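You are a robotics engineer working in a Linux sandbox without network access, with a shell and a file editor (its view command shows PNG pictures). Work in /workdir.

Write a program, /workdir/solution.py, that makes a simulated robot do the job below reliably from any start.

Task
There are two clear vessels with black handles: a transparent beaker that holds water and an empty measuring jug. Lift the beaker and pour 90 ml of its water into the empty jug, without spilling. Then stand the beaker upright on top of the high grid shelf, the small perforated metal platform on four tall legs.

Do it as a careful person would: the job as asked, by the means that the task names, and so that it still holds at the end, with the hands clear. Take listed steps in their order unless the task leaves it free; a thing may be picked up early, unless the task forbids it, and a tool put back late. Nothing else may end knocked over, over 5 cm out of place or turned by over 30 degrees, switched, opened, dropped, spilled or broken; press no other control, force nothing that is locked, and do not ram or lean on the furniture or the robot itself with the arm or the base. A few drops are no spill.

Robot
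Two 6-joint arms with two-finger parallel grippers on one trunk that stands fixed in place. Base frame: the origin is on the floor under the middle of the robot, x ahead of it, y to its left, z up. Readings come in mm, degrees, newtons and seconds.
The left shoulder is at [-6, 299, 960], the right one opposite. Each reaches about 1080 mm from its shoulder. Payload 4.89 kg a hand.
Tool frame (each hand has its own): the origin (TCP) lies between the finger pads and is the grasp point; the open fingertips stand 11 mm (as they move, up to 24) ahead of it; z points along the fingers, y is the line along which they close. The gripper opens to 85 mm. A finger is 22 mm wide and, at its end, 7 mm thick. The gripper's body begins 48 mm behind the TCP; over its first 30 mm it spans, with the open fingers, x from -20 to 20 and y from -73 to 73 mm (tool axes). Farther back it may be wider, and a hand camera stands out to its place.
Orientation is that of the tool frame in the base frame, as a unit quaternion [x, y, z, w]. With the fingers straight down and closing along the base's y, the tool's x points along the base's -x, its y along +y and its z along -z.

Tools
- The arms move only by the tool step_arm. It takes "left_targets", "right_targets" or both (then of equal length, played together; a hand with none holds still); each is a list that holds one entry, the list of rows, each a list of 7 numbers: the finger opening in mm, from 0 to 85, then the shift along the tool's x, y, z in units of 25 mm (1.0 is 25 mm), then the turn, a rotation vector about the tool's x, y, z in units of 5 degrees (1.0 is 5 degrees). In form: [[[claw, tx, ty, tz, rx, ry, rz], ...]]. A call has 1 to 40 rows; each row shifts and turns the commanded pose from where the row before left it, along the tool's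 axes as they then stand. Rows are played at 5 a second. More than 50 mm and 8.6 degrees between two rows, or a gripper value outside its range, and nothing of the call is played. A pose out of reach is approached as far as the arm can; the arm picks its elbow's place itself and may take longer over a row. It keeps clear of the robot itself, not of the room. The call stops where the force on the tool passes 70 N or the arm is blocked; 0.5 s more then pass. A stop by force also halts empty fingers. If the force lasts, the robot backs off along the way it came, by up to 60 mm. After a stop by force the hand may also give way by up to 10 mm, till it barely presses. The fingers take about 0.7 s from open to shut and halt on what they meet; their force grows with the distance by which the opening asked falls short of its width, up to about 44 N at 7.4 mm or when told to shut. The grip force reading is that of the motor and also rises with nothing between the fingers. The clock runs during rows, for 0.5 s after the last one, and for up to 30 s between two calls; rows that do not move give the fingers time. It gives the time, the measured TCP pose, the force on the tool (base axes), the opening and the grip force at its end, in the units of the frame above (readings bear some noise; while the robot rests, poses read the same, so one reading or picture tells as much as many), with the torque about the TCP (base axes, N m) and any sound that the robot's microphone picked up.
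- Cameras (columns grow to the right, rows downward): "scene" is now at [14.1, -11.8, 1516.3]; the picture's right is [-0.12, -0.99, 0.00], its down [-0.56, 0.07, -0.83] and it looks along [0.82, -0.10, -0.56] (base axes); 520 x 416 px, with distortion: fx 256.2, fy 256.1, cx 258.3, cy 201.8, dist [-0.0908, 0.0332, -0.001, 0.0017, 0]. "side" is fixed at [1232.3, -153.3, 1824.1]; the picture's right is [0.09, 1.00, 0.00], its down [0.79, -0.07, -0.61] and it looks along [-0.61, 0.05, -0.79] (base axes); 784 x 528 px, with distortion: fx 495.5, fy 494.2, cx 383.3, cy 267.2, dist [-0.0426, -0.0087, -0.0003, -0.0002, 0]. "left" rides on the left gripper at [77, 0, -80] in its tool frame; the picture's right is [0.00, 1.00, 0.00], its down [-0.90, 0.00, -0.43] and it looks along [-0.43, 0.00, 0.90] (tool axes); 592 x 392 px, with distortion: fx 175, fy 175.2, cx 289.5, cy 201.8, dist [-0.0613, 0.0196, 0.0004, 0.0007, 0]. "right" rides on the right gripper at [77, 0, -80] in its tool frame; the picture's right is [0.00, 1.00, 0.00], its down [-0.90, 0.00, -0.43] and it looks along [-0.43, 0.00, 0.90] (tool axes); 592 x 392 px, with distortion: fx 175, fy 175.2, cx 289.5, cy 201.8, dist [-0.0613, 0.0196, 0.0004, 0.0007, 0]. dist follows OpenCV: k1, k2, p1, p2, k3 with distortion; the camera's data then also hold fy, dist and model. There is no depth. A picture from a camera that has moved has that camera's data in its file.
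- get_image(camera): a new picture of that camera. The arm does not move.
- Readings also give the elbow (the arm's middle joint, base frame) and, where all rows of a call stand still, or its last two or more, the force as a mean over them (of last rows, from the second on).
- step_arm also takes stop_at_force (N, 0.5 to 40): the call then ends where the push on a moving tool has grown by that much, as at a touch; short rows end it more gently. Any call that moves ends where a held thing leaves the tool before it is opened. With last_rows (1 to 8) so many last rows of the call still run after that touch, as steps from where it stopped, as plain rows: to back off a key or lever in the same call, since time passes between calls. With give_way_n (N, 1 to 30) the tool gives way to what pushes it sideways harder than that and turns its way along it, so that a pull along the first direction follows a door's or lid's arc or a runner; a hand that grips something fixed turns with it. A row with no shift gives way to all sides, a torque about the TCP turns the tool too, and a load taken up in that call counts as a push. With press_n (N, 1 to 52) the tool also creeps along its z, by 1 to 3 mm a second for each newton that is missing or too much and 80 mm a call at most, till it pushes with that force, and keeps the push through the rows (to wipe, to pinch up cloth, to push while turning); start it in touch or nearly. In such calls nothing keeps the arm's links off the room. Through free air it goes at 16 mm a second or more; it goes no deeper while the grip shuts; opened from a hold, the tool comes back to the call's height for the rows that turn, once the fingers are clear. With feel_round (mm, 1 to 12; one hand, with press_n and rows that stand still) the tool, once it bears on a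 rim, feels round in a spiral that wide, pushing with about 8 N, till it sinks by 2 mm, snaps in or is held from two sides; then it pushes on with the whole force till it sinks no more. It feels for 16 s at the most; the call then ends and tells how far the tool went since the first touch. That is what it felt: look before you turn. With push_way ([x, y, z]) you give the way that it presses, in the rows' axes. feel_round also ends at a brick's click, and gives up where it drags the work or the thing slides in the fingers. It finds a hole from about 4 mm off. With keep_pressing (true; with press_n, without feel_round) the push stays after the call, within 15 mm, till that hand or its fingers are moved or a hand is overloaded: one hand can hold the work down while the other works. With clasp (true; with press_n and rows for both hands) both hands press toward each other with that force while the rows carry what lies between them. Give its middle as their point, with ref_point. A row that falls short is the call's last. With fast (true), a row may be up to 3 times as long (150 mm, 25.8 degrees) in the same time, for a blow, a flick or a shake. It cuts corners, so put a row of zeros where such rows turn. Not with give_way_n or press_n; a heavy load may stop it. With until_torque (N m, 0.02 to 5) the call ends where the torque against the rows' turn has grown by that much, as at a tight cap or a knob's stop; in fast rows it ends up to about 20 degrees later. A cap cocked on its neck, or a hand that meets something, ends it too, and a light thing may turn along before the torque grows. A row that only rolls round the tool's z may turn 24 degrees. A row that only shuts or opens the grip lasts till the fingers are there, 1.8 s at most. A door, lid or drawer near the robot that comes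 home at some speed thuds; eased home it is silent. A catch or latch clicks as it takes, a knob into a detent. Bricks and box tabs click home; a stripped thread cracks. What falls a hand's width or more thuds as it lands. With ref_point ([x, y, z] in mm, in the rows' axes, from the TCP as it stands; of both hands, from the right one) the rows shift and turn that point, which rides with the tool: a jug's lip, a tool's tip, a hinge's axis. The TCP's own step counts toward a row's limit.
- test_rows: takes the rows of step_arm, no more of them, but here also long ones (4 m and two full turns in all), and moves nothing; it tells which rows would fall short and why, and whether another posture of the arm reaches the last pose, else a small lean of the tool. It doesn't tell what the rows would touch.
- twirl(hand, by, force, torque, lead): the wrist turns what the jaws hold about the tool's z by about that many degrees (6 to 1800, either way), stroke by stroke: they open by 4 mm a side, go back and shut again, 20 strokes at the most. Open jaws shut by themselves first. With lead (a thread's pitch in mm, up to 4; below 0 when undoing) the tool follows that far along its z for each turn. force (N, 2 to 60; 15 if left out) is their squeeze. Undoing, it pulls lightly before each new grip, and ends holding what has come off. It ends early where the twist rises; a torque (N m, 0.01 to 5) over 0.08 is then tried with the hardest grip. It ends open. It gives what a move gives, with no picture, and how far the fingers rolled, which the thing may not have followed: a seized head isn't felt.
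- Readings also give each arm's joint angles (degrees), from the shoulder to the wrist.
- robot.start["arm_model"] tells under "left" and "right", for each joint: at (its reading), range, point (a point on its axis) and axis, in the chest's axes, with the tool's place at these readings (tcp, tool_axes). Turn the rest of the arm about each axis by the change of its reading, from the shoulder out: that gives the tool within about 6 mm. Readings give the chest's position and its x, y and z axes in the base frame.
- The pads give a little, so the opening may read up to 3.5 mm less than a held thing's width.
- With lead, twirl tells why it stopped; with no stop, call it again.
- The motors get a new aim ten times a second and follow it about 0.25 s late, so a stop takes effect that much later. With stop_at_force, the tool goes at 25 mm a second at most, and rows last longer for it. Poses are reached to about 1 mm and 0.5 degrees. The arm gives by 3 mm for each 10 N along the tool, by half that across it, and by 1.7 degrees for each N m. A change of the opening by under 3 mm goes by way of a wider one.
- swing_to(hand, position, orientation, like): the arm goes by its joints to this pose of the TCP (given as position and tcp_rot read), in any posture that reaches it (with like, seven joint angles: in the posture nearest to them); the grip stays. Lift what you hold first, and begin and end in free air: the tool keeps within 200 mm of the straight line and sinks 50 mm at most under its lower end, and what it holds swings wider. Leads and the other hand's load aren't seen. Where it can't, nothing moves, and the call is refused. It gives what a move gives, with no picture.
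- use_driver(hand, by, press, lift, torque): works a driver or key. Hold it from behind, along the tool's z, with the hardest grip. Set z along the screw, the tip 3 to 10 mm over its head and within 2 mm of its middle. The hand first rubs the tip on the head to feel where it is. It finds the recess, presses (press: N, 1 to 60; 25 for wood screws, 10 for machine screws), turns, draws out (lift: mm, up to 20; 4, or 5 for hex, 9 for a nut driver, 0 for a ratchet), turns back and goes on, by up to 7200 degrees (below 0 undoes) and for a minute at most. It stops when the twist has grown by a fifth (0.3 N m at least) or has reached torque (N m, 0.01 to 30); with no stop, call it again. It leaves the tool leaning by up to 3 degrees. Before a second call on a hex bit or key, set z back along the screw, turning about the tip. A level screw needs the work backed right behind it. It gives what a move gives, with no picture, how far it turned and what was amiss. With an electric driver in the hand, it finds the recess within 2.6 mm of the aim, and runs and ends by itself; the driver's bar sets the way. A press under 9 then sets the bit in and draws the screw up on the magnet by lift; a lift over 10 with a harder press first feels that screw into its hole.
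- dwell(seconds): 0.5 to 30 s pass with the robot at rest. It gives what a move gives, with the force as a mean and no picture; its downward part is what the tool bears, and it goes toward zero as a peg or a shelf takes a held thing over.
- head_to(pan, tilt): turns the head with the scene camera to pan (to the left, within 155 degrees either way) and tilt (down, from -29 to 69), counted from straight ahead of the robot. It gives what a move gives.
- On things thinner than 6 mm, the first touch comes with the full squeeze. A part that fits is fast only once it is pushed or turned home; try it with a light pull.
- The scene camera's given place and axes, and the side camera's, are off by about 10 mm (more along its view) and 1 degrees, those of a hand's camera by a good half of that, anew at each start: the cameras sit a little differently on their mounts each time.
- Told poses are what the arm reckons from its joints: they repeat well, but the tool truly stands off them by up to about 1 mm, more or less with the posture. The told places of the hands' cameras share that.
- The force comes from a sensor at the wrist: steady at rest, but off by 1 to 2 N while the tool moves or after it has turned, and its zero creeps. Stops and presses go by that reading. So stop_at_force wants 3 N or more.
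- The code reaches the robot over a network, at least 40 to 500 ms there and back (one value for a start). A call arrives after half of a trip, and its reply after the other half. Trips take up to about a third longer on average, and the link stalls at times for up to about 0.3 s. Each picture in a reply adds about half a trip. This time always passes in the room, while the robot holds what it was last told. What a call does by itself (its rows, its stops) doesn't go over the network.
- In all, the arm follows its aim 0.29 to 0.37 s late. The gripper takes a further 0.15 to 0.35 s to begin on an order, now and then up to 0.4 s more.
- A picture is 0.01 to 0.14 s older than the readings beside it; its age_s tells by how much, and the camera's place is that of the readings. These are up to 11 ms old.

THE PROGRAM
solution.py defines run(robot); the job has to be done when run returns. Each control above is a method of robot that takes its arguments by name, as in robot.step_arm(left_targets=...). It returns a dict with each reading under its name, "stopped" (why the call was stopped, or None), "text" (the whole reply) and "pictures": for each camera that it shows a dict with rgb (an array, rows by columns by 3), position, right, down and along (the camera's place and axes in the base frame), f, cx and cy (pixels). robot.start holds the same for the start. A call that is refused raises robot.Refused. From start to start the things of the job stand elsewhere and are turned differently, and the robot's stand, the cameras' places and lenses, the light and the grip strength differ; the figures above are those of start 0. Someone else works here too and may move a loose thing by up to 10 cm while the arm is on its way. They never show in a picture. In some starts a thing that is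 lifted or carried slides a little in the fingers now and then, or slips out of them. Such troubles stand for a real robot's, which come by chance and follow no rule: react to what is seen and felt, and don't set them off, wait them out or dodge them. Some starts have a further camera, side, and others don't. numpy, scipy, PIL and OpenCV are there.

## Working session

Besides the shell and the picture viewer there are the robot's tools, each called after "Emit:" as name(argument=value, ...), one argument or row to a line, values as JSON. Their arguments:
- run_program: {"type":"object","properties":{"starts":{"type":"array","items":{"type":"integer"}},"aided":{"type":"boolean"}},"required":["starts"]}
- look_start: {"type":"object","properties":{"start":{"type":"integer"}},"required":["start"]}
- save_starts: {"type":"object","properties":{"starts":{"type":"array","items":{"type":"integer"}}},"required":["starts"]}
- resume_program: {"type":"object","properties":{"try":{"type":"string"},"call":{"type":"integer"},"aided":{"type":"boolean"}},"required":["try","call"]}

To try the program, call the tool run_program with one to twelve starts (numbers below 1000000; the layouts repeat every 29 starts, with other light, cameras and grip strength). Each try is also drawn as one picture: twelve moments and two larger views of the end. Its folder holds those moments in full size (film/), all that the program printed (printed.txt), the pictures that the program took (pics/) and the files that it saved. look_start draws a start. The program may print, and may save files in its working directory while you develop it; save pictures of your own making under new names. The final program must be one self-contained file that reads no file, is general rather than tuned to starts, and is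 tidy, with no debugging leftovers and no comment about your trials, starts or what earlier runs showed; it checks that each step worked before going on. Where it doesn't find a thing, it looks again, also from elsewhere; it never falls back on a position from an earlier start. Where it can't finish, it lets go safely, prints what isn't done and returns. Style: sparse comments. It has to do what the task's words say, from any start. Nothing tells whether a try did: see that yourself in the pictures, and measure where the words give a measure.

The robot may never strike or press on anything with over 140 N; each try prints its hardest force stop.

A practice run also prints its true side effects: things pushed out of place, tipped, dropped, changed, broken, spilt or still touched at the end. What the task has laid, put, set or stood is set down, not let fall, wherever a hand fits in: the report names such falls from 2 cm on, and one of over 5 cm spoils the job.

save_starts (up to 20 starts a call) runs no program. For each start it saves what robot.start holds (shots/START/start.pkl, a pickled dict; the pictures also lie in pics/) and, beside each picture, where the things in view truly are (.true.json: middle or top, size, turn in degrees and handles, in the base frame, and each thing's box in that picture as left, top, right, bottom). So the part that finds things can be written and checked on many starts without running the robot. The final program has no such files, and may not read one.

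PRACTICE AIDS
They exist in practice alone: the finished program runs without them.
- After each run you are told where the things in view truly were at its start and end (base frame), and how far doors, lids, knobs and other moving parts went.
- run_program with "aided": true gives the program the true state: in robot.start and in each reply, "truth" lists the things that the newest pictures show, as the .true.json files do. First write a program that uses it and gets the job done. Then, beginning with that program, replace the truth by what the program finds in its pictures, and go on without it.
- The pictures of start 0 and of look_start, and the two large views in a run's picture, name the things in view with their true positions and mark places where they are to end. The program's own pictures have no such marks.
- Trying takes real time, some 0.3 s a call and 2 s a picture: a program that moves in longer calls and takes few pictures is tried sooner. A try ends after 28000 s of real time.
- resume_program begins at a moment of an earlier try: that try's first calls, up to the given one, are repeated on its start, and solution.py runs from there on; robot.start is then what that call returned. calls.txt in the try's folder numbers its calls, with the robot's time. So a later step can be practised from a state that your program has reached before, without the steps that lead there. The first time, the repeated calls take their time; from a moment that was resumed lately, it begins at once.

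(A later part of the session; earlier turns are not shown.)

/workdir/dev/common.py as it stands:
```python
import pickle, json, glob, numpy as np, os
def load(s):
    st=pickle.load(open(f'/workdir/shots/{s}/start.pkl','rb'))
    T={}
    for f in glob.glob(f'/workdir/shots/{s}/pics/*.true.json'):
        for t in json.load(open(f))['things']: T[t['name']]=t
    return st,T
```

View /workdir/dev/m.png

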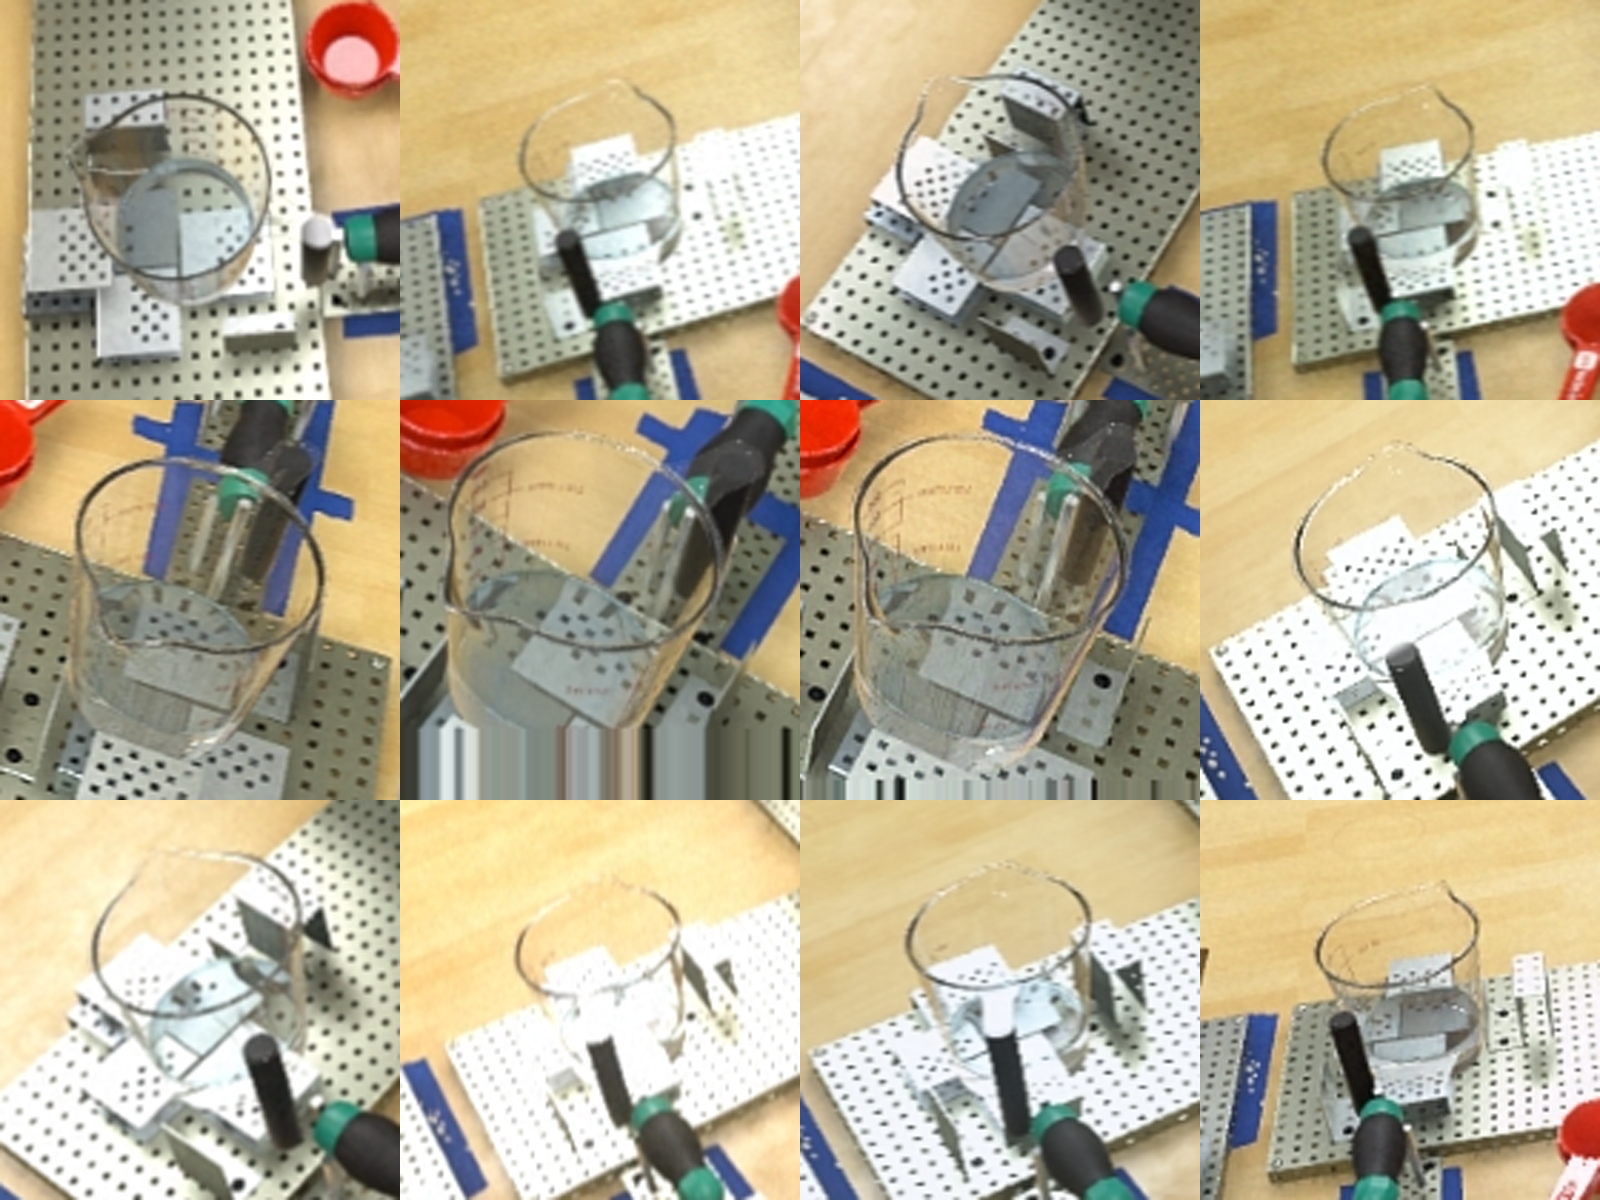

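View /workdir/dev/m2.png

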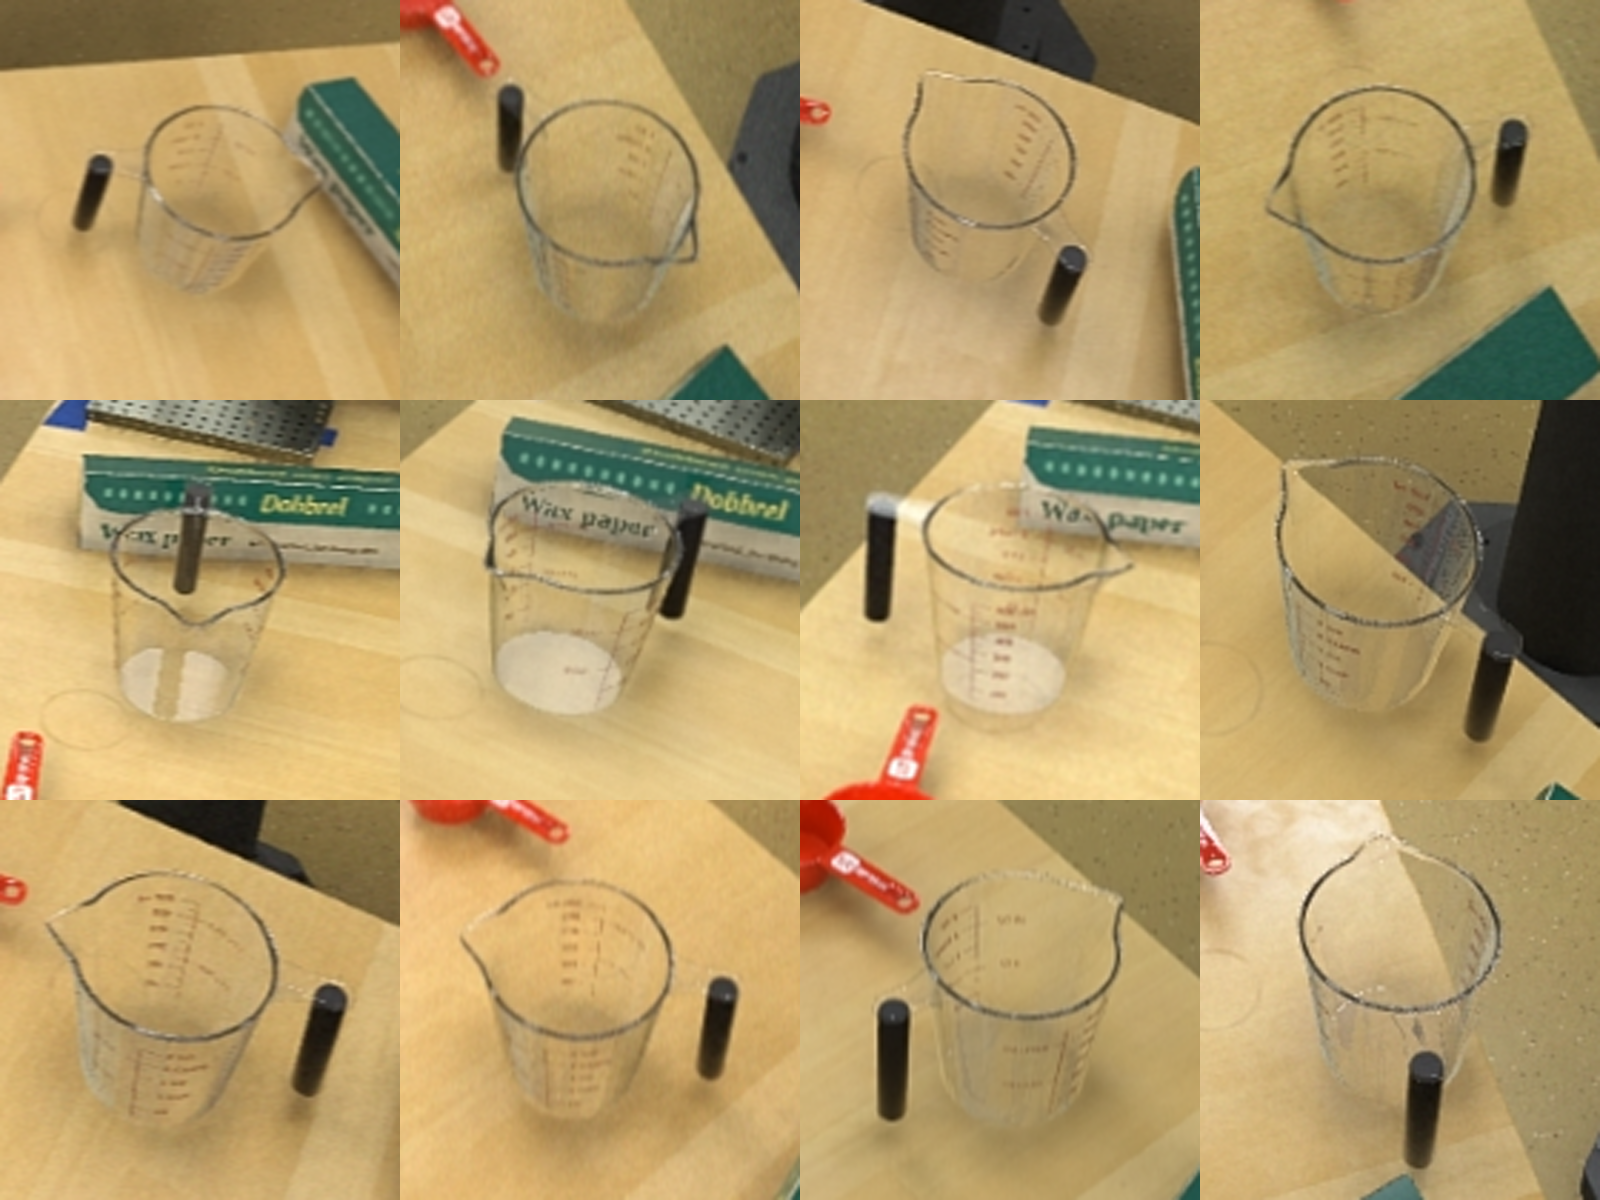

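```bash
cd /workdir; cat > dev/kin.py <<'E'
import numpy as np
from scipy.spatial.transform import Rotation as Rot
UP=np.array([0,0,1.])
def unit(v):
    v=np.asarray(v,float); return v/np.linalg.norm(v)
def turn(axis,deg):
    x,y,z=axis; a=np.radians(deg); K=np.array([[0,-z,y],[z,0,-x],[-y,x,0]])
    return np.eye(3)+np.sin(a)*K+(1-np.cos(a))*K@K
def tool_axes(heading,pitch,roll=0):
    h,p=np.radians([heading,pitch])
    z=np.array([np.cos(h)*np.cos(p),np.sin(h)*np.cos(p),-np.sin(p)])
    y=np.array([-np.sin(h),np.cos(h),0])
    return np.column_stack([np.cross(y,z),y,z])@turn(UP,roll)
class Chain:
    def __init__(s,st,hand):
        m=st['arm_model'][hand]; k=[0,1,3,4,5,6]
        o=np.array(st['chest position'])
        s.at=np.array(m['at'])[k]; s.range=np.array(m['range'])[k]
        s.point=np.array(m['point'])[k]+o; s.axis=np.array([unit(m['axis'][i]) for i in k])
        s.tcp=np.array(m['tcp'])+o
        s.R=Rot.from_quat(st[hand+'_tcp_rot']).as_matrix()
    def fk(s,q):
        R=np.eye(3); t=np.zeros(3); P=[];A=[]
        for p,a,d in zip(s.point,s.axis,q-s.at):
            P.append(R@p+t);A.append(R@a)
            r=turn(a,d); t=t+R@(p-r@p); R=R@r
        return R@s.tcp+t,R@s.R,np.array(P),np.array(A)
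    def ik(s,p,R,q):
        q=np.array(q,float)
        for i in range(60):
            pp,RR,P,A=s.fk(q)
            e=np.r_[p-pp,200*Rot.from_matrix(R@RR.T).as_rotvec()]
            if np.linalg.norm(e)<0.3: return q
            J=np.vstack([np.cross(A,pp-P).T,200*A.T])
            d=np.degrees(np.linalg.solve(J.T@J+25*np.eye(6),J.T@e))
            q=np.clip(q+d*min(1,15/np.abs(d).max()),s.range[:,0],s.range[:,1])
        return None
E
python3 -c "
import sys; sys.path.insert(0,'dev')
from common import *
from kin import *
np.set_printoptions(precision=0,suppress=True,linewidth=200)
st,T=load(0)
for hand in ('left','right'):
  c=Chain(st,hand)
  for hy in (-113,-13):
    for h in (-23,-35,-50):
      for p in (20,30,35,40,45,50,55):
        q=c.ik(np.array([971,hy,965.]),tool_axes(h,p),c.at)
        if q is None: continue
        P=c.fk(q)[2]
        print(hand,hy,h,p,q,'elbow',P[2],'w1',P[3],'w2',P[4])
"
```

```text
left -113 -23 20 [ 23.  75.  32. 177.  90.   0.] elbow [ 435.  253. 1069.] w1 [780. 106. 954.] w2 [730. -11. 954.]
left -113 -23 30 [ 23.  73.  30. 163.  90.   0.] elbow [ 430.  255. 1088.] w1 [ 782.  105. 1000.] w2 [ 732.  -12. 1000.]
left -113 -23 35 [ 23.  72.  27. 155.  90.   0.] elbow [ 430.  255. 1089.] w1 [ 785.  104. 1022.] w2 [ 736.  -13. 1022.]
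left -113 -23 40 [ 23.  73.  22. 146.  90.   0.] elbow [ 432.  254. 1082.] w1 [ 791.  101. 1044.] w2 [ 741.  -16. 1044.]
left -113 -23 45 [ 23.  76.  13. 134.  90.   0.] elbow [ 437.  252. 1060.] w1 [ 798.   98. 1065.] w2 [ 748.  -19. 1065.]
left -113 -35 20 [ 20.  74.  33. 177.  76.  -5.] elbow [ 443.  275. 1074.] w1 [794. 149. 954.] w2 [751.  29. 954.]
left -113 -35 30 [ 20.  72.  32. 163.  77.  -8.] elbow [ 437.  275. 1093.] w1 [ 795.  144. 1000.] w2 [ 751.   25. 1000.]
left -113 -35 35 [ 20.  72.  29. 155.  78.  -9.] elbow [ 436.  274. 1094.] w1 [ 797.  140. 1023.] w2 [ 753.   21. 1023.]
left -113 -35 40 [ 20.  72.  24. 145.  79.  -9.] elbow [ 437.  271. 1088.] w1 [ 802.  135. 1045.] w2 [ 758.   16. 1045.]
left -113 -35 45 [ 21.  75.  15. 134.  80. -10.] elbow [ 442.  268. 1068.] w1 [ 809.  129. 1067.] w2 [ 764.   10. 1067.]
left -113 -50 20 [ 16.  77.  27. 171.  58. -13.] elbow [ 456.  299. 1055.] w1 [821. 194. 956.] w2 [786.  72. 956.]
left -113 -50 30 [ 17.  74.  27. 156.  62. -18.] elbow [ 449.  296. 1077.] w1 [ 818.  185. 1004.] w2 [ 782.   64. 1004.]
left -113 -50 35 [ 17.  74.  24. 148.  64. -20.] elbow [ 448.  293. 1078.] w1 [ 820.  179. 1027.] w2 [ 782.   58. 1027.]
left -113 -50 40 [ 18.  75.  18. 138.  66. -22.] elbow [ 450.  289. 1069.] w1 [ 823.  171. 1050.] w2 [ 784.   50. 1050.]
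left -13 -23 20 [ 16.  66.  52. 187.  84.  -2.] elbow [ 430.  305. 1134.] w1 [764. 207. 954.] w2 [729.  85. 954.]
left -13 -23 30 [ 16.  63.  51. 173.  84.  -3.] elbow [ 420.  306. 1155.] w1 [ 766.  205. 1000.] w2 [ 730.   83. 1000.]
left -13 -23 35 [ 17.  62.  49. 165.  85.  -4.] elbow [ 418.  307. 1160.] w1 [ 769.  202. 1022.] w2 [ 733.   81. 1022.]
left -13 -23 40 [ 17.  62.  46. 157.  85.  -4.] elbow [ 416.  306. 1162.] w1 [ 775.  199. 1044.] w2 [ 738.   78. 1044.]
left -13 -23 45 [ 17.  62.  42. 149.  86.  -4.] elbow [ 418.  305. 1159.] w1 [ 782.  196. 1066.] w2 [ 746.   74. 1066.]
left -13 -23 50 [ 17.  63.  36. 139.  86.  -5.] elbow [ 421.  303. 1152.] w1 [ 791.  192. 1086.] w2 [ 754.   70. 1086.]
left -13 -23 55 [ 17.  65.  29. 129.  87.  -5.] elbow [ 428.  301. 1137.] w1 [ 801.  187. 1106.] w2 [ 764.   65. 1106.]
left -13 -35 20 [ 13.  66.  51. 186.  69.  -8.] elbow [ 437.  327. 1133.] w1 [777. 249. 955.] w2 [749. 125. 955.]
left -13 -35 30 [ 13.  63.  50. 171.  71. -11.] elbow [ 426.  326. 1154.] w1 [ 777.  243. 1001.] w2 [ 748.  119. 1001.]
left -13 -35 35 [ 14.  62.  48. 163.  73. -13.] elbow [ 423.  325. 1160.] w1 [ 780.  238. 1024.] w2 [ 750.  115. 1024.]
left -13 -35 40 [ 14.  62.  45. 155.  74. -14.] elbow [ 421.  323. 1162.] w1 [ 785.  233. 1046.] w2 [ 754.  109. 1046.]
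left -13 -35 45 [ 14.  62.  41. 147.  76. -15.] elbow [ 422.  320. 1159.] w1 [ 791.  226. 1068.] w2 [ 760.  103. 1068.]
left -13 -35 50 [ 15.  63.  36. 137.  77. -16.] elbow [ 425.  317. 1151.] w1 [ 800.  219. 1089.] w2 [ 767.   96. 1089.]
left -13 -35 55 [ 15.  66.  28. 127.  79. -16.] elbow [ 432.  312. 1135.] w1 [ 810.  211. 1108.] w2 [ 777.   88. 1108.]
left -13 -50 20 [  9.  68.  46. 178.  52. -16.] elbow [ 449.  350. 1118.] w1 [802. 293. 958.] w2 [782. 168. 958.]
left -13 -50 30 [ 10.  65.  46. 163.  56. -23.] elbow [ 437.  347. 1143.] w1 [ 799.  283. 1006.] w2 [ 777.  158. 1006.]
left -13 -50 35 [ 10.  64.  44. 155.  59. -25.] elbow [ 433.  344. 1149.] w1 [ 800.  276. 1030.] w2 [ 777.  151. 1030.]
left -13 -50 40 [ 11.  63.  41. 147.  61. -27.] elbow [ 431.  340. 1151.] w1 [ 804.  268. 1053.] w2 [ 780.  143. 1053.]
left -13 -50 45 [ 12.  64.  37. 139.  64. -29.] elbow [ 432.  336. 1147.] w1 [ 809.  258. 1074.] w2 [ 784.  134. 1074.]
left -13 -50 50 [ 12.  65.  31. 130.  67. -31.] elbow [ 436.  331. 1138.] w1 [ 817.  248. 1095.] w2 [ 789.  124. 1095.]
left -13 -50 55 [ 13.  68.  22. 120.  70. -32.] elbow [ 443.  325. 1117.] w1 [ 825.  237. 1115.] w2 [ 797.  113. 1115.]
right -113 -23 20 [ 20.  68.  47. 178. 130.  18.] elbow [ 428. -280. 1121.] w1 [ 763. -158.  958.] w2 [720. -39. 958.]
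right -113 -23 30 [ 19.  63.  48. 164. 125.  24.] elbow [ 417. -290. 1151.] w1 [ 761. -171. 1007.] w2 [ 720.  -51. 1007.]
right -113 -23 35 [ 18.  62.  48. 156. 123.  27.] elbow [ 413. -295. 1161.] w1 [ 764. -177. 1031.] w2 [ 724.  -57. 1031.]
right -113 -23 40 [ 18.  61.  46. 149. 120.  29.] elbow [ 411. -299. 1167.] w1 [ 768. -184. 1054.] w2 [ 729.  -63. 1054.]
right -113 -23 45 [ 17.  61.  43. 141. 117.  31.] elbow [ 411. -304. 1169.] w1 [ 775. -191. 1075.] w2 [ 737.  -69. 1075.]
right -113 -23 50 [ 17.  61.  40. 133. 114.  32.] elbow [ 414. -308. 1167.] w1 [ 783. -198. 1096.] w2 [ 747.  -76. 1096.]
right -113 -23 55 [ 16.  62.  35. 125. 111.  33.] elbow [ 419. -311. 1161.] w1 [ 793. -205. 1115.] w2 [ 759.  -83. 1115.]
right -113 -35 20 [ 22.  73.  35. 164. 142.  28.] elbow [ 434. -261. 1084.] w1 [ 781. -121.  965.] w2 [733.  -3. 965.]
right -113 -35 30 [ 21.  68.  38. 150. 136.  37.] elbow [ 425. -272. 1121.] w1 [ 778. -137. 1016.] w2 [ 732.  -18. 1016.]
right -113 -35 35 [ 20.  66.  37. 142. 132.  40.] elbow [ 422. -278. 1131.] w1 [ 780. -145. 1041.] w2 [ 736.  -26. 1041.]
right -113 -35 40 [ 20.  65.  35. 135. 129.  42.] elbow [ 421. -283. 1137.] w1 [ 784. -154. 1064.] w2 [ 741.  -34. 1064.]
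right -113 -35 45 [ 19.  65.  33. 128. 125.  44.] elbow [ 423. -288. 1139.] w1 [ 790. -163. 1085.] w2 [ 749.  -43. 1085.]
right -113 -35 50 [ 18.  66.  29. 121. 121.  46.] elbow [ 426. -293. 1135.] w1 [ 798. -172. 1105.] w2 [ 759.  -51. 1105.]
right -113 -35 55 [ 17.  67.  23. 113. 117.  47.] elbow [ 432. -298. 1125.] w1 [ 807. -182. 1124.] w2 [ 769.  -60. 1124.]
right -113 -50 20 [ 24.  84.   8. 130. 154.  49.] elbow [ 444. -244. 1004.] w1 [803. -87. 986.] w2 [752.  30. 986.]
right -113 -50 30 [ 23.  78.  14. 119. 146.  58.] elbow [ 441. -254. 1049.] w1 [ 803. -104. 1040.] w2 [ 754.   14. 1040.]
right -113 -50 35 [ 22.  77.  11. 112. 141.  60.] elbow [ 442. -259. 1053.] w1 [ 806. -113. 1063.] w2 [ 759.    5. 1063.]
right -113 -50 40 [ 21.  79.   5. 105. 136.  62.] elbow [ 447. -263. 1042.] w1 [ 810. -123. 1084.] w2 [ 764.   -4. 1084.]
right -13 -23 20 [ 26.  79.  23. 163. 135.  22.] elbow [ 431. -229. 1043.] w1 [774. -59. 960.] w2 [718.  54. 960.]
right -13 -23 30 [ 25.  73.  27. 149. 130.  29.] elbow [ 425. -239. 1082.] w1 [ 773.  -74. 1010.] w2 [ 719.   41. 1010.]
right -13 -23 35 [ 25.  72.  26. 142. 127.  32.] elbow [ 424. -244. 1091.] w1 [ 776.  -81. 1034.] w2 [ 723.   34. 1034.]
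right -13 -23 40 [ 24.  72.  24. 134. 124.  35.] elbow [ 425. -248. 1093.] w1 [ 781.  -88. 1058.] w2 [ 729.   28. 1058.]
right -13 -23 45 [ 24.  73.  19. 126. 121.  37.] elbow [ 429. -252. 1087.] w1 [ 788.  -95. 1079.] w2 [ 738.   21. 1079.]
right -13 -23 50 [ 23.  76.   9. 115. 117.  38.] elbow [ 437. -254. 1063.] w1 [ 797. -103. 1100.] w2 [ 748.   15. 1100.]
```

```bash
cd /workdir; cat > dev/lib0.py <<'E'
import pickle, time
def pose(r,hand): return np.array(r[hand+'_position'],float),Rot.from_quat(r[hand+'_tcp_rot']).as_matrix()
def rows_between(a,b,claw,mm=30,deg=6,ease=True):
    (p0,R0),(p1,R1)=a,b
    rv=Rot.from_matrix(R0.T@R1).as_rotvec()
    n=max(1,int(np.ceil(max(np.linalg.norm(p1-p0)/mm,np.degrees(np.linalg.norm(rv))/deg)*(1.5 if ease else 1))))
    rows=[];p,R=p0,R0
    for i in range(1,n+1):
        u=i/n
        if ease: u=u*u*(3-2*u)
        pn=p0+u*(p1-p0);Rn=R0@Rot.from_rotvec(u*rv).as_matrix()
        rows.append([claw,*map(float,R.T@(pn-p)/25),*map(float,np.degrees(Rot.from_matrix(R.T@Rn).as_rotvec())/5)])
        p,R=pn,Rn
    return rows
class B:
    def __init__(s,robot):
        s.robot=robot;s.r=robot.start;s.claw={'left':85,'right':85};s.log=[]
    def go(s,hand,p,R,mm=30,deg=6,**kw):
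        rows=rows_between(pose(s.r,hand),(np.array(p,float),R),s.claw[hand],mm,deg)
        for i in range(0,len(rows),40):
            s.r=s.robot.step_arm(**{hand+'_targets':[rows[i:i+40]]},**kw)
            if s.r['stopped']: print('STOP',s.r['stopped']);break
        pp,RR=pose(s.r,hand)
        print('go',hand,'t',s.r['t'],'err',np.round(pp-p,1),round(np.degrees(Rot.from_matrix(RR.T@R).magnitude()),2),s.r[hand+'_wrist_force'],s.r[hand+'_moment'],list(s.r.get('pictures',{})))
    def grip(s,hand,w):
        s.claw[hand]=w
        s.r=s.robot.step_arm(**{hand+'_targets':[[[w,0,0,0,0,0,0]]*3]})
        print('grip',s.r[hand+'_width'],s.r[hand+'_gripper_force'],s.r[hand+'_wrist_force'],s.r[hand+'_moment'])
    def pic(s,cam,tag=''):
        r=s.robot.get_image(camera=cam)
        s.log.append((tag,cam,r,{k:v for k,v in s.r.items() if k!='pictures'}))
        return r
    def dwell(s,hand,t=1,tag=''):
        s.r=s.robot.dwell(seconds=t)
        print('dwell',tag,s.r['t'],s.r[hand+'_wrist_force'],s.r[hand+'_moment'],s.r[hand+'_width'])
    def save(s): pickle.dump(s.log,open('log.pkl','wb'))
def cam_pose(eye,heading,campitch):
    R=tool_axes(heading,campitch+25.6)
    return np.array(eye,float)-R@[77,0,-80],R
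E
cat > dev/e1.py <<'E'
def run(robot):
    b=B(robot)
    print(robot.start['truth'])
    b.go('left',*cam_pose([600,190,1200],0,55)); print(b.r['text']); print(b.r.keys())
    r=b.pic('left','jug1'); print(r['text'],r.keys())
    b.go('right',*cam_pose([520,-400,1270],0,55)); b.pic('right','shelf')
    b.go('left',*cam_pose([560,190,1100],0,35)); b.pic('left','jug2')
    b.go('left',*cam_pose([480,180,1000],0,10)); b.pic('left','jug3')
    b.go('left',*cam_pose([490,180,905],0,0)); b.pic('left','jug4')
    b.go('left',*cam_pose([480,180,1100],0,10))
    b.go('left',*cam_pose([400,300,1250],0,40))
    b.go('right',*cam_pose([720,-150,1200],0,35)); b.pic('right','bk1')
    b.go('right',*cam_pose([760,-150,1100],0,25)); b.pic('right','bk2')
    b.go('right',*cam_pose([735,-150,1000],0,10)); b.pic('right','bk3')
    b.go('right',*cam_pose([735,-150,930],0,5)); b.pic('right','bk4')
    for i in range(5): b.dwell('right',2)
    print(b.r['text'])
    b.go('right',*cam_pose([735,-150,1000],0,10))
    R=tool_axes(-28,38); H=np.array([971,-113,962.])
    b.go('right',H-R[:,2]*130,R); b.pic('right','pre1')
    b.grip('right',44)
    b.go('right',H-R[:,2]*60,R,15); b.pic('right','pre2'); b.pic('side')
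    b.go('right',H,R,10,stop_at_force=6); b.pic('right','pre3'); b.pic('side')
    b.dwell('right',2)
    b.grip('right',0); b.pic('right','held')
    b.dwell('right',2)
    b.go('right',H+[0,0,30],R,5); b.pic('right','lift');b.pic('side')
    for i in range(3): b.dwell('right',2)
    b.go('right',H+[-50,0,150],R,10); b.pic('right','lift2');b.pic('side');b.pic('scene')
    for i in range(3): b.dwell('right',2)
    print(b.r['text'])
    b.save()
E
cat dev/kin.py dev/lib0.py dev/e1.py > solution.py
```

```text
(no output)
```

Emit:
run_program(
  starts=[0],
  aided=true,
)

```text
start 0: the program ran to its end; ended at 83 s after 52 calls; force stops 0; side effects: beaker is still touched; picture: runs/003_start0/film.png
truly, at the start (base frame, mm): transparent beaker middle [943.0, -181.0, 946.0], turned -113.0 degrees; cloudy measuring jug middle [716.0, 191.0, 915.0], turned 79.0 degrees; high grid shelf top [631.0, -402.0, 1041.0], turned 0.0 degrees
truly, at the end (base frame, mm): transparent beaker middle [910.0, -189.0, 1075.0], turned -114.0 degrees; cloudy measuring jug middle [791.0, 205.0, 915.0], turned 81.0 degrees; high grid shelf top [631.0, -402.0, 1041.0], turned 0.0 degrees; screwdriver middle [958.0, 25.0, 928.0], turned 0.0 degrees; measuring cup middle [828.0, -37.0, 882.0], turned 63.0 degrees; measuring cup middle [821.0, -42.0, 875.0], turned 63.0 degrees; upright clamp handle middle [1181.0, -293.0, 1062.0], slid to 0.0 (shut 0.0, open -43.0); measuring cup middle [691.0, -17.0, 877.0], turned 103.0 degrees; upright clamp screw middle [1182.0, -282.0, 986.0], turned to 7.3 degrees (shut 0.0, open 3700.0); upright clamp pad middle [1182.0, -282.0, 882.0], slid to 0.1 (shut -58.0, open 42.0); wax paper box lid middle [772.0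, 370.0, 919.0], turned to 18.6 degrees (shut 0.0, open 130.0); upright clamp middle [1182.0, -321.0, 872.0], turned 1.0 degrees; wax paper roll middle [768.0, 384.0, 883.0], turned 18.0 degrees; wax paper box middle [769.0, 382.0, 886.0], turned 18.0 degrees
truly, parts that move: wax paper box lid turns from 0 (shut) to 130 (open) degrees: 18.6 at the start, 18.6 to 18.6 on the way, 18.6 at the end; upright clamp handle slides from 0 (shut) to -43 (open) mm: 0 at the start, 0 to 0 on the way, 0 at the end; upright clamp screw turns from 0 (shut) to 3700 (open) degrees: 7.3 at the start, 7.3 to 7.3 on the way, 7.3 at the end; upright clamp pad slides from -58 (shut) to 42 (open) mm: 0.1 at the start, 0.1 to 0.1 on the way, 0.1 at the end
3.1, 0.2]
right_mean force: [-1.34, 3.24, 0.18]
right_moment: [-0.14, -0.1, -0.51]
right_width: 85.1
right_gripper_force: 0.0
right_joint angles: [13.8, 36.0, 0.0, 86.5, 177.0, 101.1, 7.6]
right_elbow: [300.8, -353.8, 1304.2]
chest position: [0.0, 0.0, 960.1]
chest axes: [[1.0, 0.0, 0.0], [0.0, 1.0, 0.0], [0.0, 0.0, 1.0]]
head pan, tilt: [-6.7, 34.3]
hardest press of base, trunk or arm so far: 48 N
stops so far: 2
go right t 43.4 err [-0.1  6.6  9.7] 0.89 [-1.1, 3.2, 0.4] [-0.15, -0.06, -0.51] []
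go right t 45.7 err [  0.3  -6.9 -10.8] 0.71 [0.7, 1.8, 0.5] [0.01, 0.09, -0.34] []
grip 44.4 0.0 [0.4, 2.5, 0.4] [-0.06, 0.05, -0.4]
go right t 49.8 err [ 0.5  0.1 -0.4] 0.37 [0.1, 2.7, 0.6] [-0.07, 0.07, -0.41] []
STOP stopped in row 6 (right hand): the force on the tool changed by as much as was asked; the commanded pose now lies on the row's line, as far along as the tool got
go right t 52.4 err [-19.   10.2  16.8] 0.31 [0.0, -0.2, 0.1] [0.03, 0.01, 0.02] []
dwell  55.2 [0.2, -0.5, 0.5] [0.06, 0.05, 0.03] 44.4
grip 18.0 44.1 [-0.4, -0.9, -0.4] [0.04, -0.05, 0.07]
dwell  59.9 [-0.3, -1.2, -0.2] [0.09, -0.03, 0.11] 18.0
go right t 62.2 err [ 0.1  0.5 -0.7] 0.35 [-0.6, 1.2, -2.5] [0.21, -0.05, -0.05] []
dwell  64.9 [-0.7, 0.7, -2.6] [0.18, -0.1, -0.01] 18.0
dwell  67.5 [-0.4, 0.5, -2.3] [0.22, -0.04, 0.0] 18.0
dwell  70.1 [0.0, 0.4, -2.6] [0.19, -0.05, -0.03] 18.0
go right t 74.7 err [-1.   0.  -0.8] 0.05 [0.4, 0.0, -2.5] [0.21, 0.0, -0.04] []
dwell  77.6 [0.0, 0.1, -2.6] [0.19, -0.05, -0.01] 18.0
dwell  80.2 [0.1, 0.0, -3.0] [0.2, -0.07, 0.0] 18.0
dwell  82.7 [-0.1, 0.1, -2.5] [0.2, -0.04, -0.02] 18.0
t: 82.7
left_position: [503.1, 299.8, 1209.1]
left_tcp_rot: [0.003, 0.977, 0.002, 0.212]
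left_wrist_force: [0.2, -1.3, -1.9]
left_mean force: [0.18, -1.38, -1.87]
left_moment: [0.17, -0.02, 0.05]
left_width: 85.1
left_gripper_force: 0.2
left_joint angles: [-2.2, -19.8, 0.0, 105.7, 110.3, 89.2, -2.4]
left_elbow: [-84.1, 407.1, 1360.0]
right_position: [920.1, -113.1, 1111.2]
right_tcp_rot: [0.217, 0.872, -0.106, 0.425]
right_wrist_force: [-0.1, 0.1, -2.5]
right_mean force: [-0.13, 0.19, -2.67]
right_moment: [0.2, -0.04, -0.02]
right_width: 18.0
right_gripper_force: 44.1
right_joint angles: [20.2, 48.9, 0.0, 47.4, 136.8, 126.0, 34.6]
right_elbow: [358.0, -303.1, 1239.0]
chest position: [-0.1, -0.0, 960.0]
chest axes: [[1.0, 0.0, -0.0001], [0.0, 1.0, 0.0], [0.0001, 0.0, 1.0]]
head pan, tilt: [-6.7, 34.3]
hardest press of base, trunk or arm so far: 58 N
stops so far: 2
```

```bash
cd /workdir; ls runs/003_start0 runs/003_start0/pics; cat runs/003_start0/printed.txt | cut -c1-400 | head -130; head -30 runs/003_start0/calls.txt
```

```text
runs/003_start0:
calls.txt
film
film.png
log.pkl
pics
printed.txt
solution.py

runs/003_start0/pics:
000_left.json
000_left.png
000_right.json
000_right.png
000_scene.json
000_scene.png
000_side.json
000_side.png
002_left.json
002_left.png
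005_right.json
005_right.png
007_left.json
007_left.png
009_left.json
009_left.png
012_left.json
012_left.png
017_right.json
017_right.png
020_right.json
020_right.png
022_right.json
022_right.png
024_right.json
024_right.png
035_right.json
035_right.png
039_right.json
039_right.png
040_side.json
040_side.png
042_right.json
042_right.png
043_side.json
043_side.png
047_right.json
047_right.png
051_right.json
051_right.png
052_side.json
052_side.png
059_right.json
059_right.png
060_side.json
060_side.png
061_scene.json
061_scene.png
[{'name': 'transparent beaker', 'centre': [943.0, -181.0, 946.0], 'size': [169.0, 113.0, 110.0], 'yaw': -113.0, 'tilt': 0, 'foot_top_z': [891.0, 1001.0], 'handles': [[971.0, -113.0, 959.0]]}, {'name': 'cloudy measuring jug', 'centre': [716.0, 191.0, 915.0], 'size': [169.0, 113.0, 110.0], 'yaw': 79.0, 'tilt': 0, 'foot_top_z': [860.0, 970.0], 'handles': [[703.0, 119.0, 928.0]]}, {'name': 'high grid 
go left t 4.5 err [-0.8  0.4  0. ] 0.42 [-0.1, -0.8, -0.8] [0.11, -0.02, 0.02] []
t: 4.5
left_position: [688.2, 190.4, 1133.7]
left_tcp_rot: [-0.002, 0.997, 0.001, 0.079]
left_wrist_force: [-0.1, -0.8, -0.8]
left_moment: [0.11, -0.02, 0.02]
left_width: 85.1
left_gripper_force: 0.0
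left_joint angles: [9.1, 17.6, 0.0, 73.6, 100.2, 91.5, 9.2]
left_elbow: [186.0, 393.0, 1365.0]
right_position: [342.4, -183.0, 1325.5]
right_tcp_rot: [0.0, 1.0, 0.001, 0.0]
right_wrist_force: [0.1, 0.1, 0.3]
right_moment: [-0.01, 0.01, 0.0]
right_width: 85.1
right_gripper_force: 0.1
right_joint angles: [18.6, -13.3, 0.0, 73.7, 60.4, 89.9, 18.7]
right_elbow: [-35.0, -445.0, 1373.9]
left joints allow a turn about the tool's z of: [180.0, -160.0]
chest position: [0.0, 0.0, 960.1]
chest axes: [[1.0, 0.0, 0.0], [0.0, 1.0, 0.0], [0.0, 0.0, 1.0]]
head pan, tilt: [-6.7, 34.3]
dict_keys(['stopped', 'text', 't', 'left_position', 'left_tcp_rot', 'left_wrist_force', 'left_moment', 'left_width', 'left_gripper_force', 'left_joint angles', 'left_elbow', 'right_position', 'right_tcp_rot', 'right_wrist_force', 'right_moment', 'right_width', 'right_gripper_force', 'right_joint angles', 'right_elbow', "left joints allow a turn about the tool's z of", 'chest position', 'chest axes
taken dict_keys(['stopped', 'text', 'taken', 'truth', 'pictures'])
go right t 9.1 err [-0.  -0.5  0.2] 0.16 [0.0, 0.9, 0.1] [-0.1, 0.02, -0.05] []
go left t 11.1 err [-0.1  0.5 -0. ] 0.53 [0.4, -1.6, -2.2] [0.2, -0.03, 0.1] []
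go left t 13.2 err [-0.8 -0.4  0.4] 0.34 [1.0, -3.1, -4.5] [0.25, -0.31, 0.32] []
go left t 14.8 err [0.6 0.5 0. ] 0.28 [0.9, -3.9, -5.2] [0.23, -0.47, 0.46] []
go left t 17.4 err [0.3 0.2 0.2] 0.35 [0.8, -3.2, -4.9] [0.25, -0.37, 0.33] []
go left t 19.9 err [-0.1  0.   0.2] 0.41 [0.7, -1.4, -1.8] [0.18, 0.03, 0.06] []
go right t 23.9 err [ 0.6 -0.5 -0.5] 0.33 [-1.1, 1.9, 0.4] [-0.16, -0.12, -0.19] []
go right t 25.7 err [-0.3  0.6 -0.8] 0.18 [-1.3, 2.7, 0.5] [-0.21, -0.1, -0.32] []
STOP stopped in row 4 (right hand): the arm was blocked (forearm on something outside); the commanded pose is now the measured one
go right t 27.4 err [2.  0.9 8. ] 1.07 [-1.5, 3.5, 0.0] [-0.19, -0.14, -0.54] []
STOP stopped in row 3 (right hand): the arm was blocked (forearm on something outside); the commanded pose is now the measured one
go right t 29.4 err [ 3.7 13.5 81.4] 4.25 [-1.7, 3.7, 0.2] [-0.19, -0.14, -0.58] []
dwell  32.0 [-1.5, 3.2, -0.1] [-0.15, -0.15, -0.52] 85.1
dwell  34.6 [-1.5, 3.0, 0.3] [-0.14, -0.12, -0.49] 85.1
dwell  37.2 [-1.6, 2.8, 0.1] [-0.11, -0.14, -0.47] 85.1
dwell  39.8 [-1.2, 3.5, 0.2] [-0.16, -0.09, -0.54] 85.1
dwell  42.4 [-1.5, 3.1, 0.2] [-0.14, -0.1, -0.51] 85.1
t: 42.4
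left_position: [503.1, 300.0, 1209.0]
left_tcp_rot: [0.003, 0.977, 0.002, 0.212]
left_wrist_force: [0.6, -1.3, -2.2]
left_mean force: [0.56, -1.27, -2.22]
left_moment: [0.17, 0.01, 0.05]
left_width: 85.1
left_gripper_force: 0.0
left_joint angles: [-2.2, -19.8, 0.0, 105.7, 110.3, 89.2, -2.4]
left_elbow: [-84.1, 407.1, 1360.0]
right_position: [846.7, -136.3, 1036.9]
right_tcp_rot: [-0.004, 0.886, 0.001, 0.464]
right_wrist_force: [-1.5, 3.1, 0.2]
right_mean force: [-1.34, 3.24, 0.18]
right_moment: [-0.14, -0.1, -0.51]
right_width: 85.1
right_gripper_force: 0.0
right_joint angles: [13.8, 36.0, 0.0, 86.5, 177.0, 101.1, 7.6]
right_elbow: [300.8, -353.8, 1304.2]
chest position: [0.0, 0.0, 960.1]
chest axes: [[1.0, 0.0, 0.0], [0.0, 1.0, 0.0], [0.0, 0.0, 1.0]]
head pan, tilt: [-6.7, 34.3]
hardest press of base, trunk or arm so far: 48 N
stops so far: 2
go right t 43.4 err [-0.1  6.6  9.7] 0.89 [-1.1, 3.2, 0.4] [-0.15, -0.06, -0.51] []
go right t 45.7 err [  0.3  -6.9 -10.8] 0.71 [0.7, 1.8, 0.5] [0.01, 0.09, -0.34] []
grip 44.4 0.0 [0.4, 2.5, 0.4] [-0.06, 0.05, -0.4]
go right t 49.8 err [ 0.5  0.1 -0.4] 0.37 [0.1, 2.7, 0.6] [-0.07, 0.07, -0.41] []
STOP stopped in row 6 (right hand): the force on the tool changed by as much as was asked; the commanded pose now lies on the row's line, as far along as the tool got
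go right t 52.4 err [-19.   10.2  16.8] 0.31 [0.0, -0.2, 0.1] [0.03, 0.01, 0.02] []
dwell  55.2 [0.2, -0.5, 0.5] [0.06, 0.05, 0.03] 44.4
grip 18.0 44.1 [-0.4, -0.9, -0.4] [0.04, -0.05, 0.07]
dwell  59.9 [-0.3, -1.2, -0.2] [0.09, -0.03, 0.11] 18.0
go right t 62.2 err [ 0.1  0.5 -0.7] 0.35 [-0.6, 1.2, -2.5] [0.21, -0.05, -0.05] []
dwell  64.9 [-0.7, 0.7, -2.6] [0.18, -0.1, -0.01] 18.0
dwell  67.5 [-0.4, 0.5, -2.3] [0.22, -0.04, 0.0] 18.0
dwell  70.1 [0.0, 0.4, -2.6] [0.19, -0.05, -0.03] 18.0
go right t 74.7 err [-1.   0.  -0.8] 0.05 [0.4, 0.0, -2.5] [0.21, 0.0, -0.04] []
dwell  77.6 [0.0, 0.1, -2.6] [0.19, -0.05, -0.01] 18.0
dwell  80.2 [0.1, 0.0, -3.0] [0.2, -0.07, 0.0] 18.0
dwell  82.7 [-0.1, 0.1, -2.5] [0.2, -0.04, -0.02] 18.0
t: 82.7
left_position: [503.1, 299.8, 1209.1]
left_tcp_rot: [0.003, 0.977, 0.002, 0.212]
left_wrist_force: [0.2, -1.3, -1.9]
left_mean force: [0.18, -1.38, -1.87]
left_moment: [0.17, -0.02, 0.05]
left_width: 85.1
left_gripper_force: 0.2
left_joint angles: [-2.2, -19.8, 0.0, 105.7, 110.3, 89.2, -2.4]
left_elbow: [-84.1, 407.1, 1360.0]
right_position: [920.1, -113.1, 1111.2]
right_tcp_rot: [0.217, 0.872, -0.106, 0.425]
right_wrist_force: [-0.1, 0.1, -2.5]
right_mean force: [-0.13, 0.19, -2.67]
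right_moment: [0.2, -0.04, -0.02]
right_width: 18.0
right_gripper_force: 44.1
right_joint angles: [20.2, 48.9, 0.0, 47.4, 136.8, 126.0, 34.6]
right_elbow: [358.0, -303.1, 1239.0]
chest position: [-0.1, -0.0, 960.0]
chest axes: [[1.0, 0.0, -0.0001], [0.0, 1.0, 0.0], [0.0001, 0.0, 1.0]]
head pan, tilt: [-6.7, 34.3]
hardest press of base, trunk or arm so far: 58 N
stops so far: 2
1 4.5 s step_arm
2 4.6 s get_image
3 9.1 s step_arm
4 9.1 s get_image
5 11.1 s step_arm
6 11.1 s get_image
7 13.2 s step_arm
8 13.3 s get_image
9 14.8 s step_arm
10 14.9 s get_image
11 17.4 s step_arm
12 19.9 s step_arm
13 23.9 s step_arm
14 24.0 s get_image
15 25.7 s step_arm
16 25.8 s get_image
17 27.4 s step_arm
18 27.5 s get_image
19 29.4 s step_arm
20 29.4 s get_image
21 32.0 s dwell
22 34.6 s dwell
23 37.2 s dwell
24 39.8 s dwell
25 42.4 s dwell
26 43.4 s step_arm
27 45.7 s step_arm
28 45.8 s get_image
29 47.7 s step_arm
30 49.8 s step_arm
```

View /workdir/runs/003_start0/film.png

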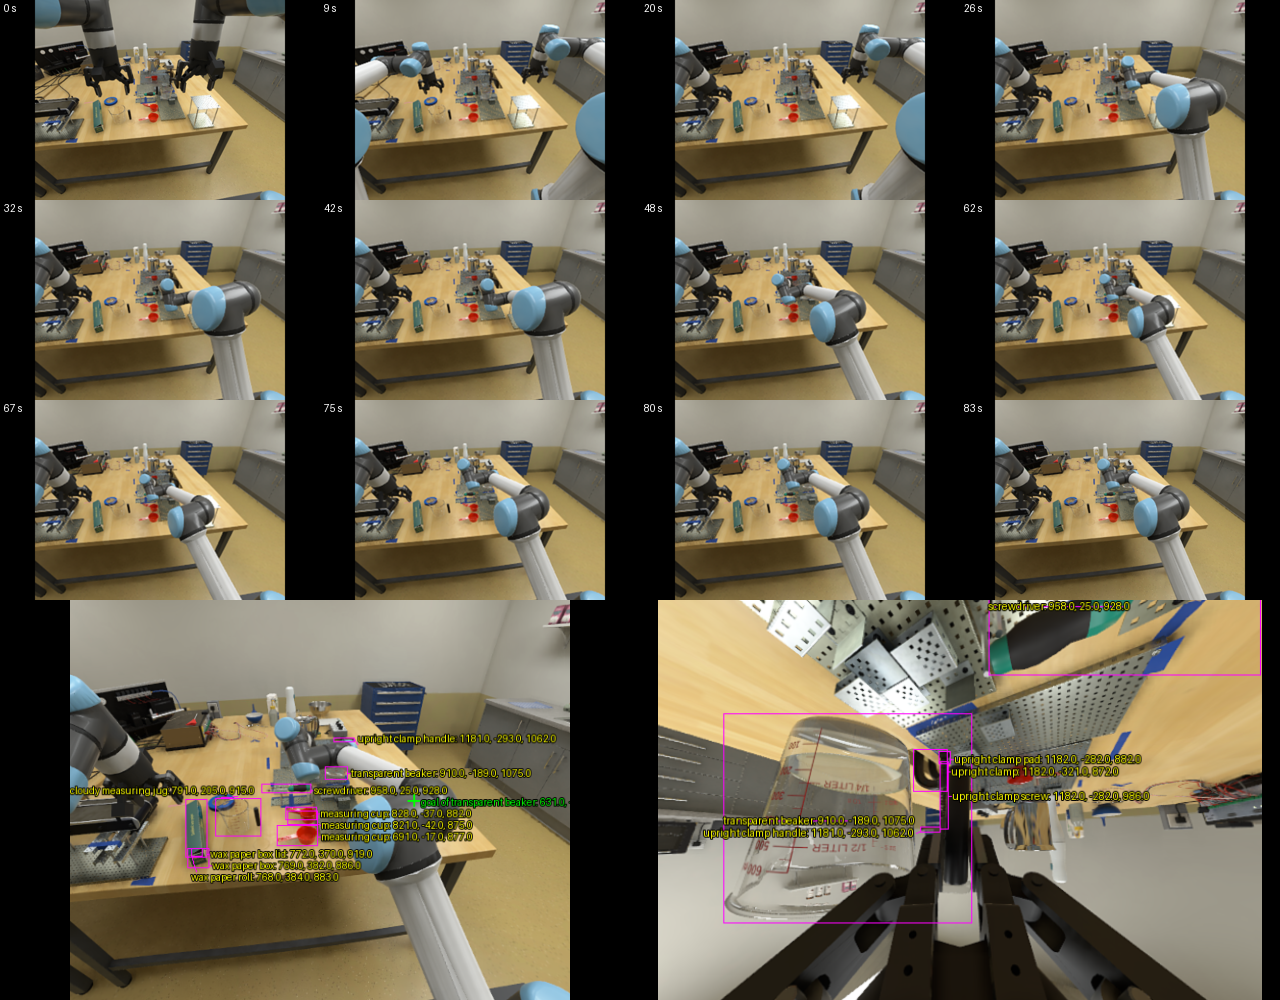

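```bash
cd /workdir; cat > dev/mont.py <<'E'
import sys,cv2,numpy as np,glob,os
def mont(files,out='/workdir/dev/m.png',cols=3,scale=1.0,flip=True):
    ims=[]
    for f in files:
        im=cv2.imread(f) if isinstance(f,str) else f
        if isinstance(f,str) and flip and ('left' in f or 'right' in f): im=im[::-1,::-1]
        im=cv2.resize(im,(int(592*scale),int(392*scale)),interpolation=cv2.INTER_CUBIC)
        if isinstance(f,str): cv2.putText(im,os.path.basename(f),(5,15),0,0.5,(0,255,255),1)
        ims.append(im)
    while len(ims)%cols: ims.append(np.zeros_like(ims[0]))
    cv2.imwrite(out,np.vstack([np.hstack(ims[i:i+cols]) for i in range(0,len(ims),cols)]))
if __name__=='__main__':
    mont(sys.argv[4:],sys.argv[1],int(sys.argv[2]),float(sys.argv[3]))
E
cd runs/003_start0/pics; python3 /workdir/dev/mont.py /workdir/dev/m.png 2 1.5 002_left.png 005_right.png 007_left.png 009_left.png 012_left.png 017_right.png;  python3 /workdir/dev/mont.py /workdir/dev/m2.png 2 1.5 020_right.png 022_right.png 035_right.png 039_right.png 047_right.png 059_right.png
```

```text
(no output)
```

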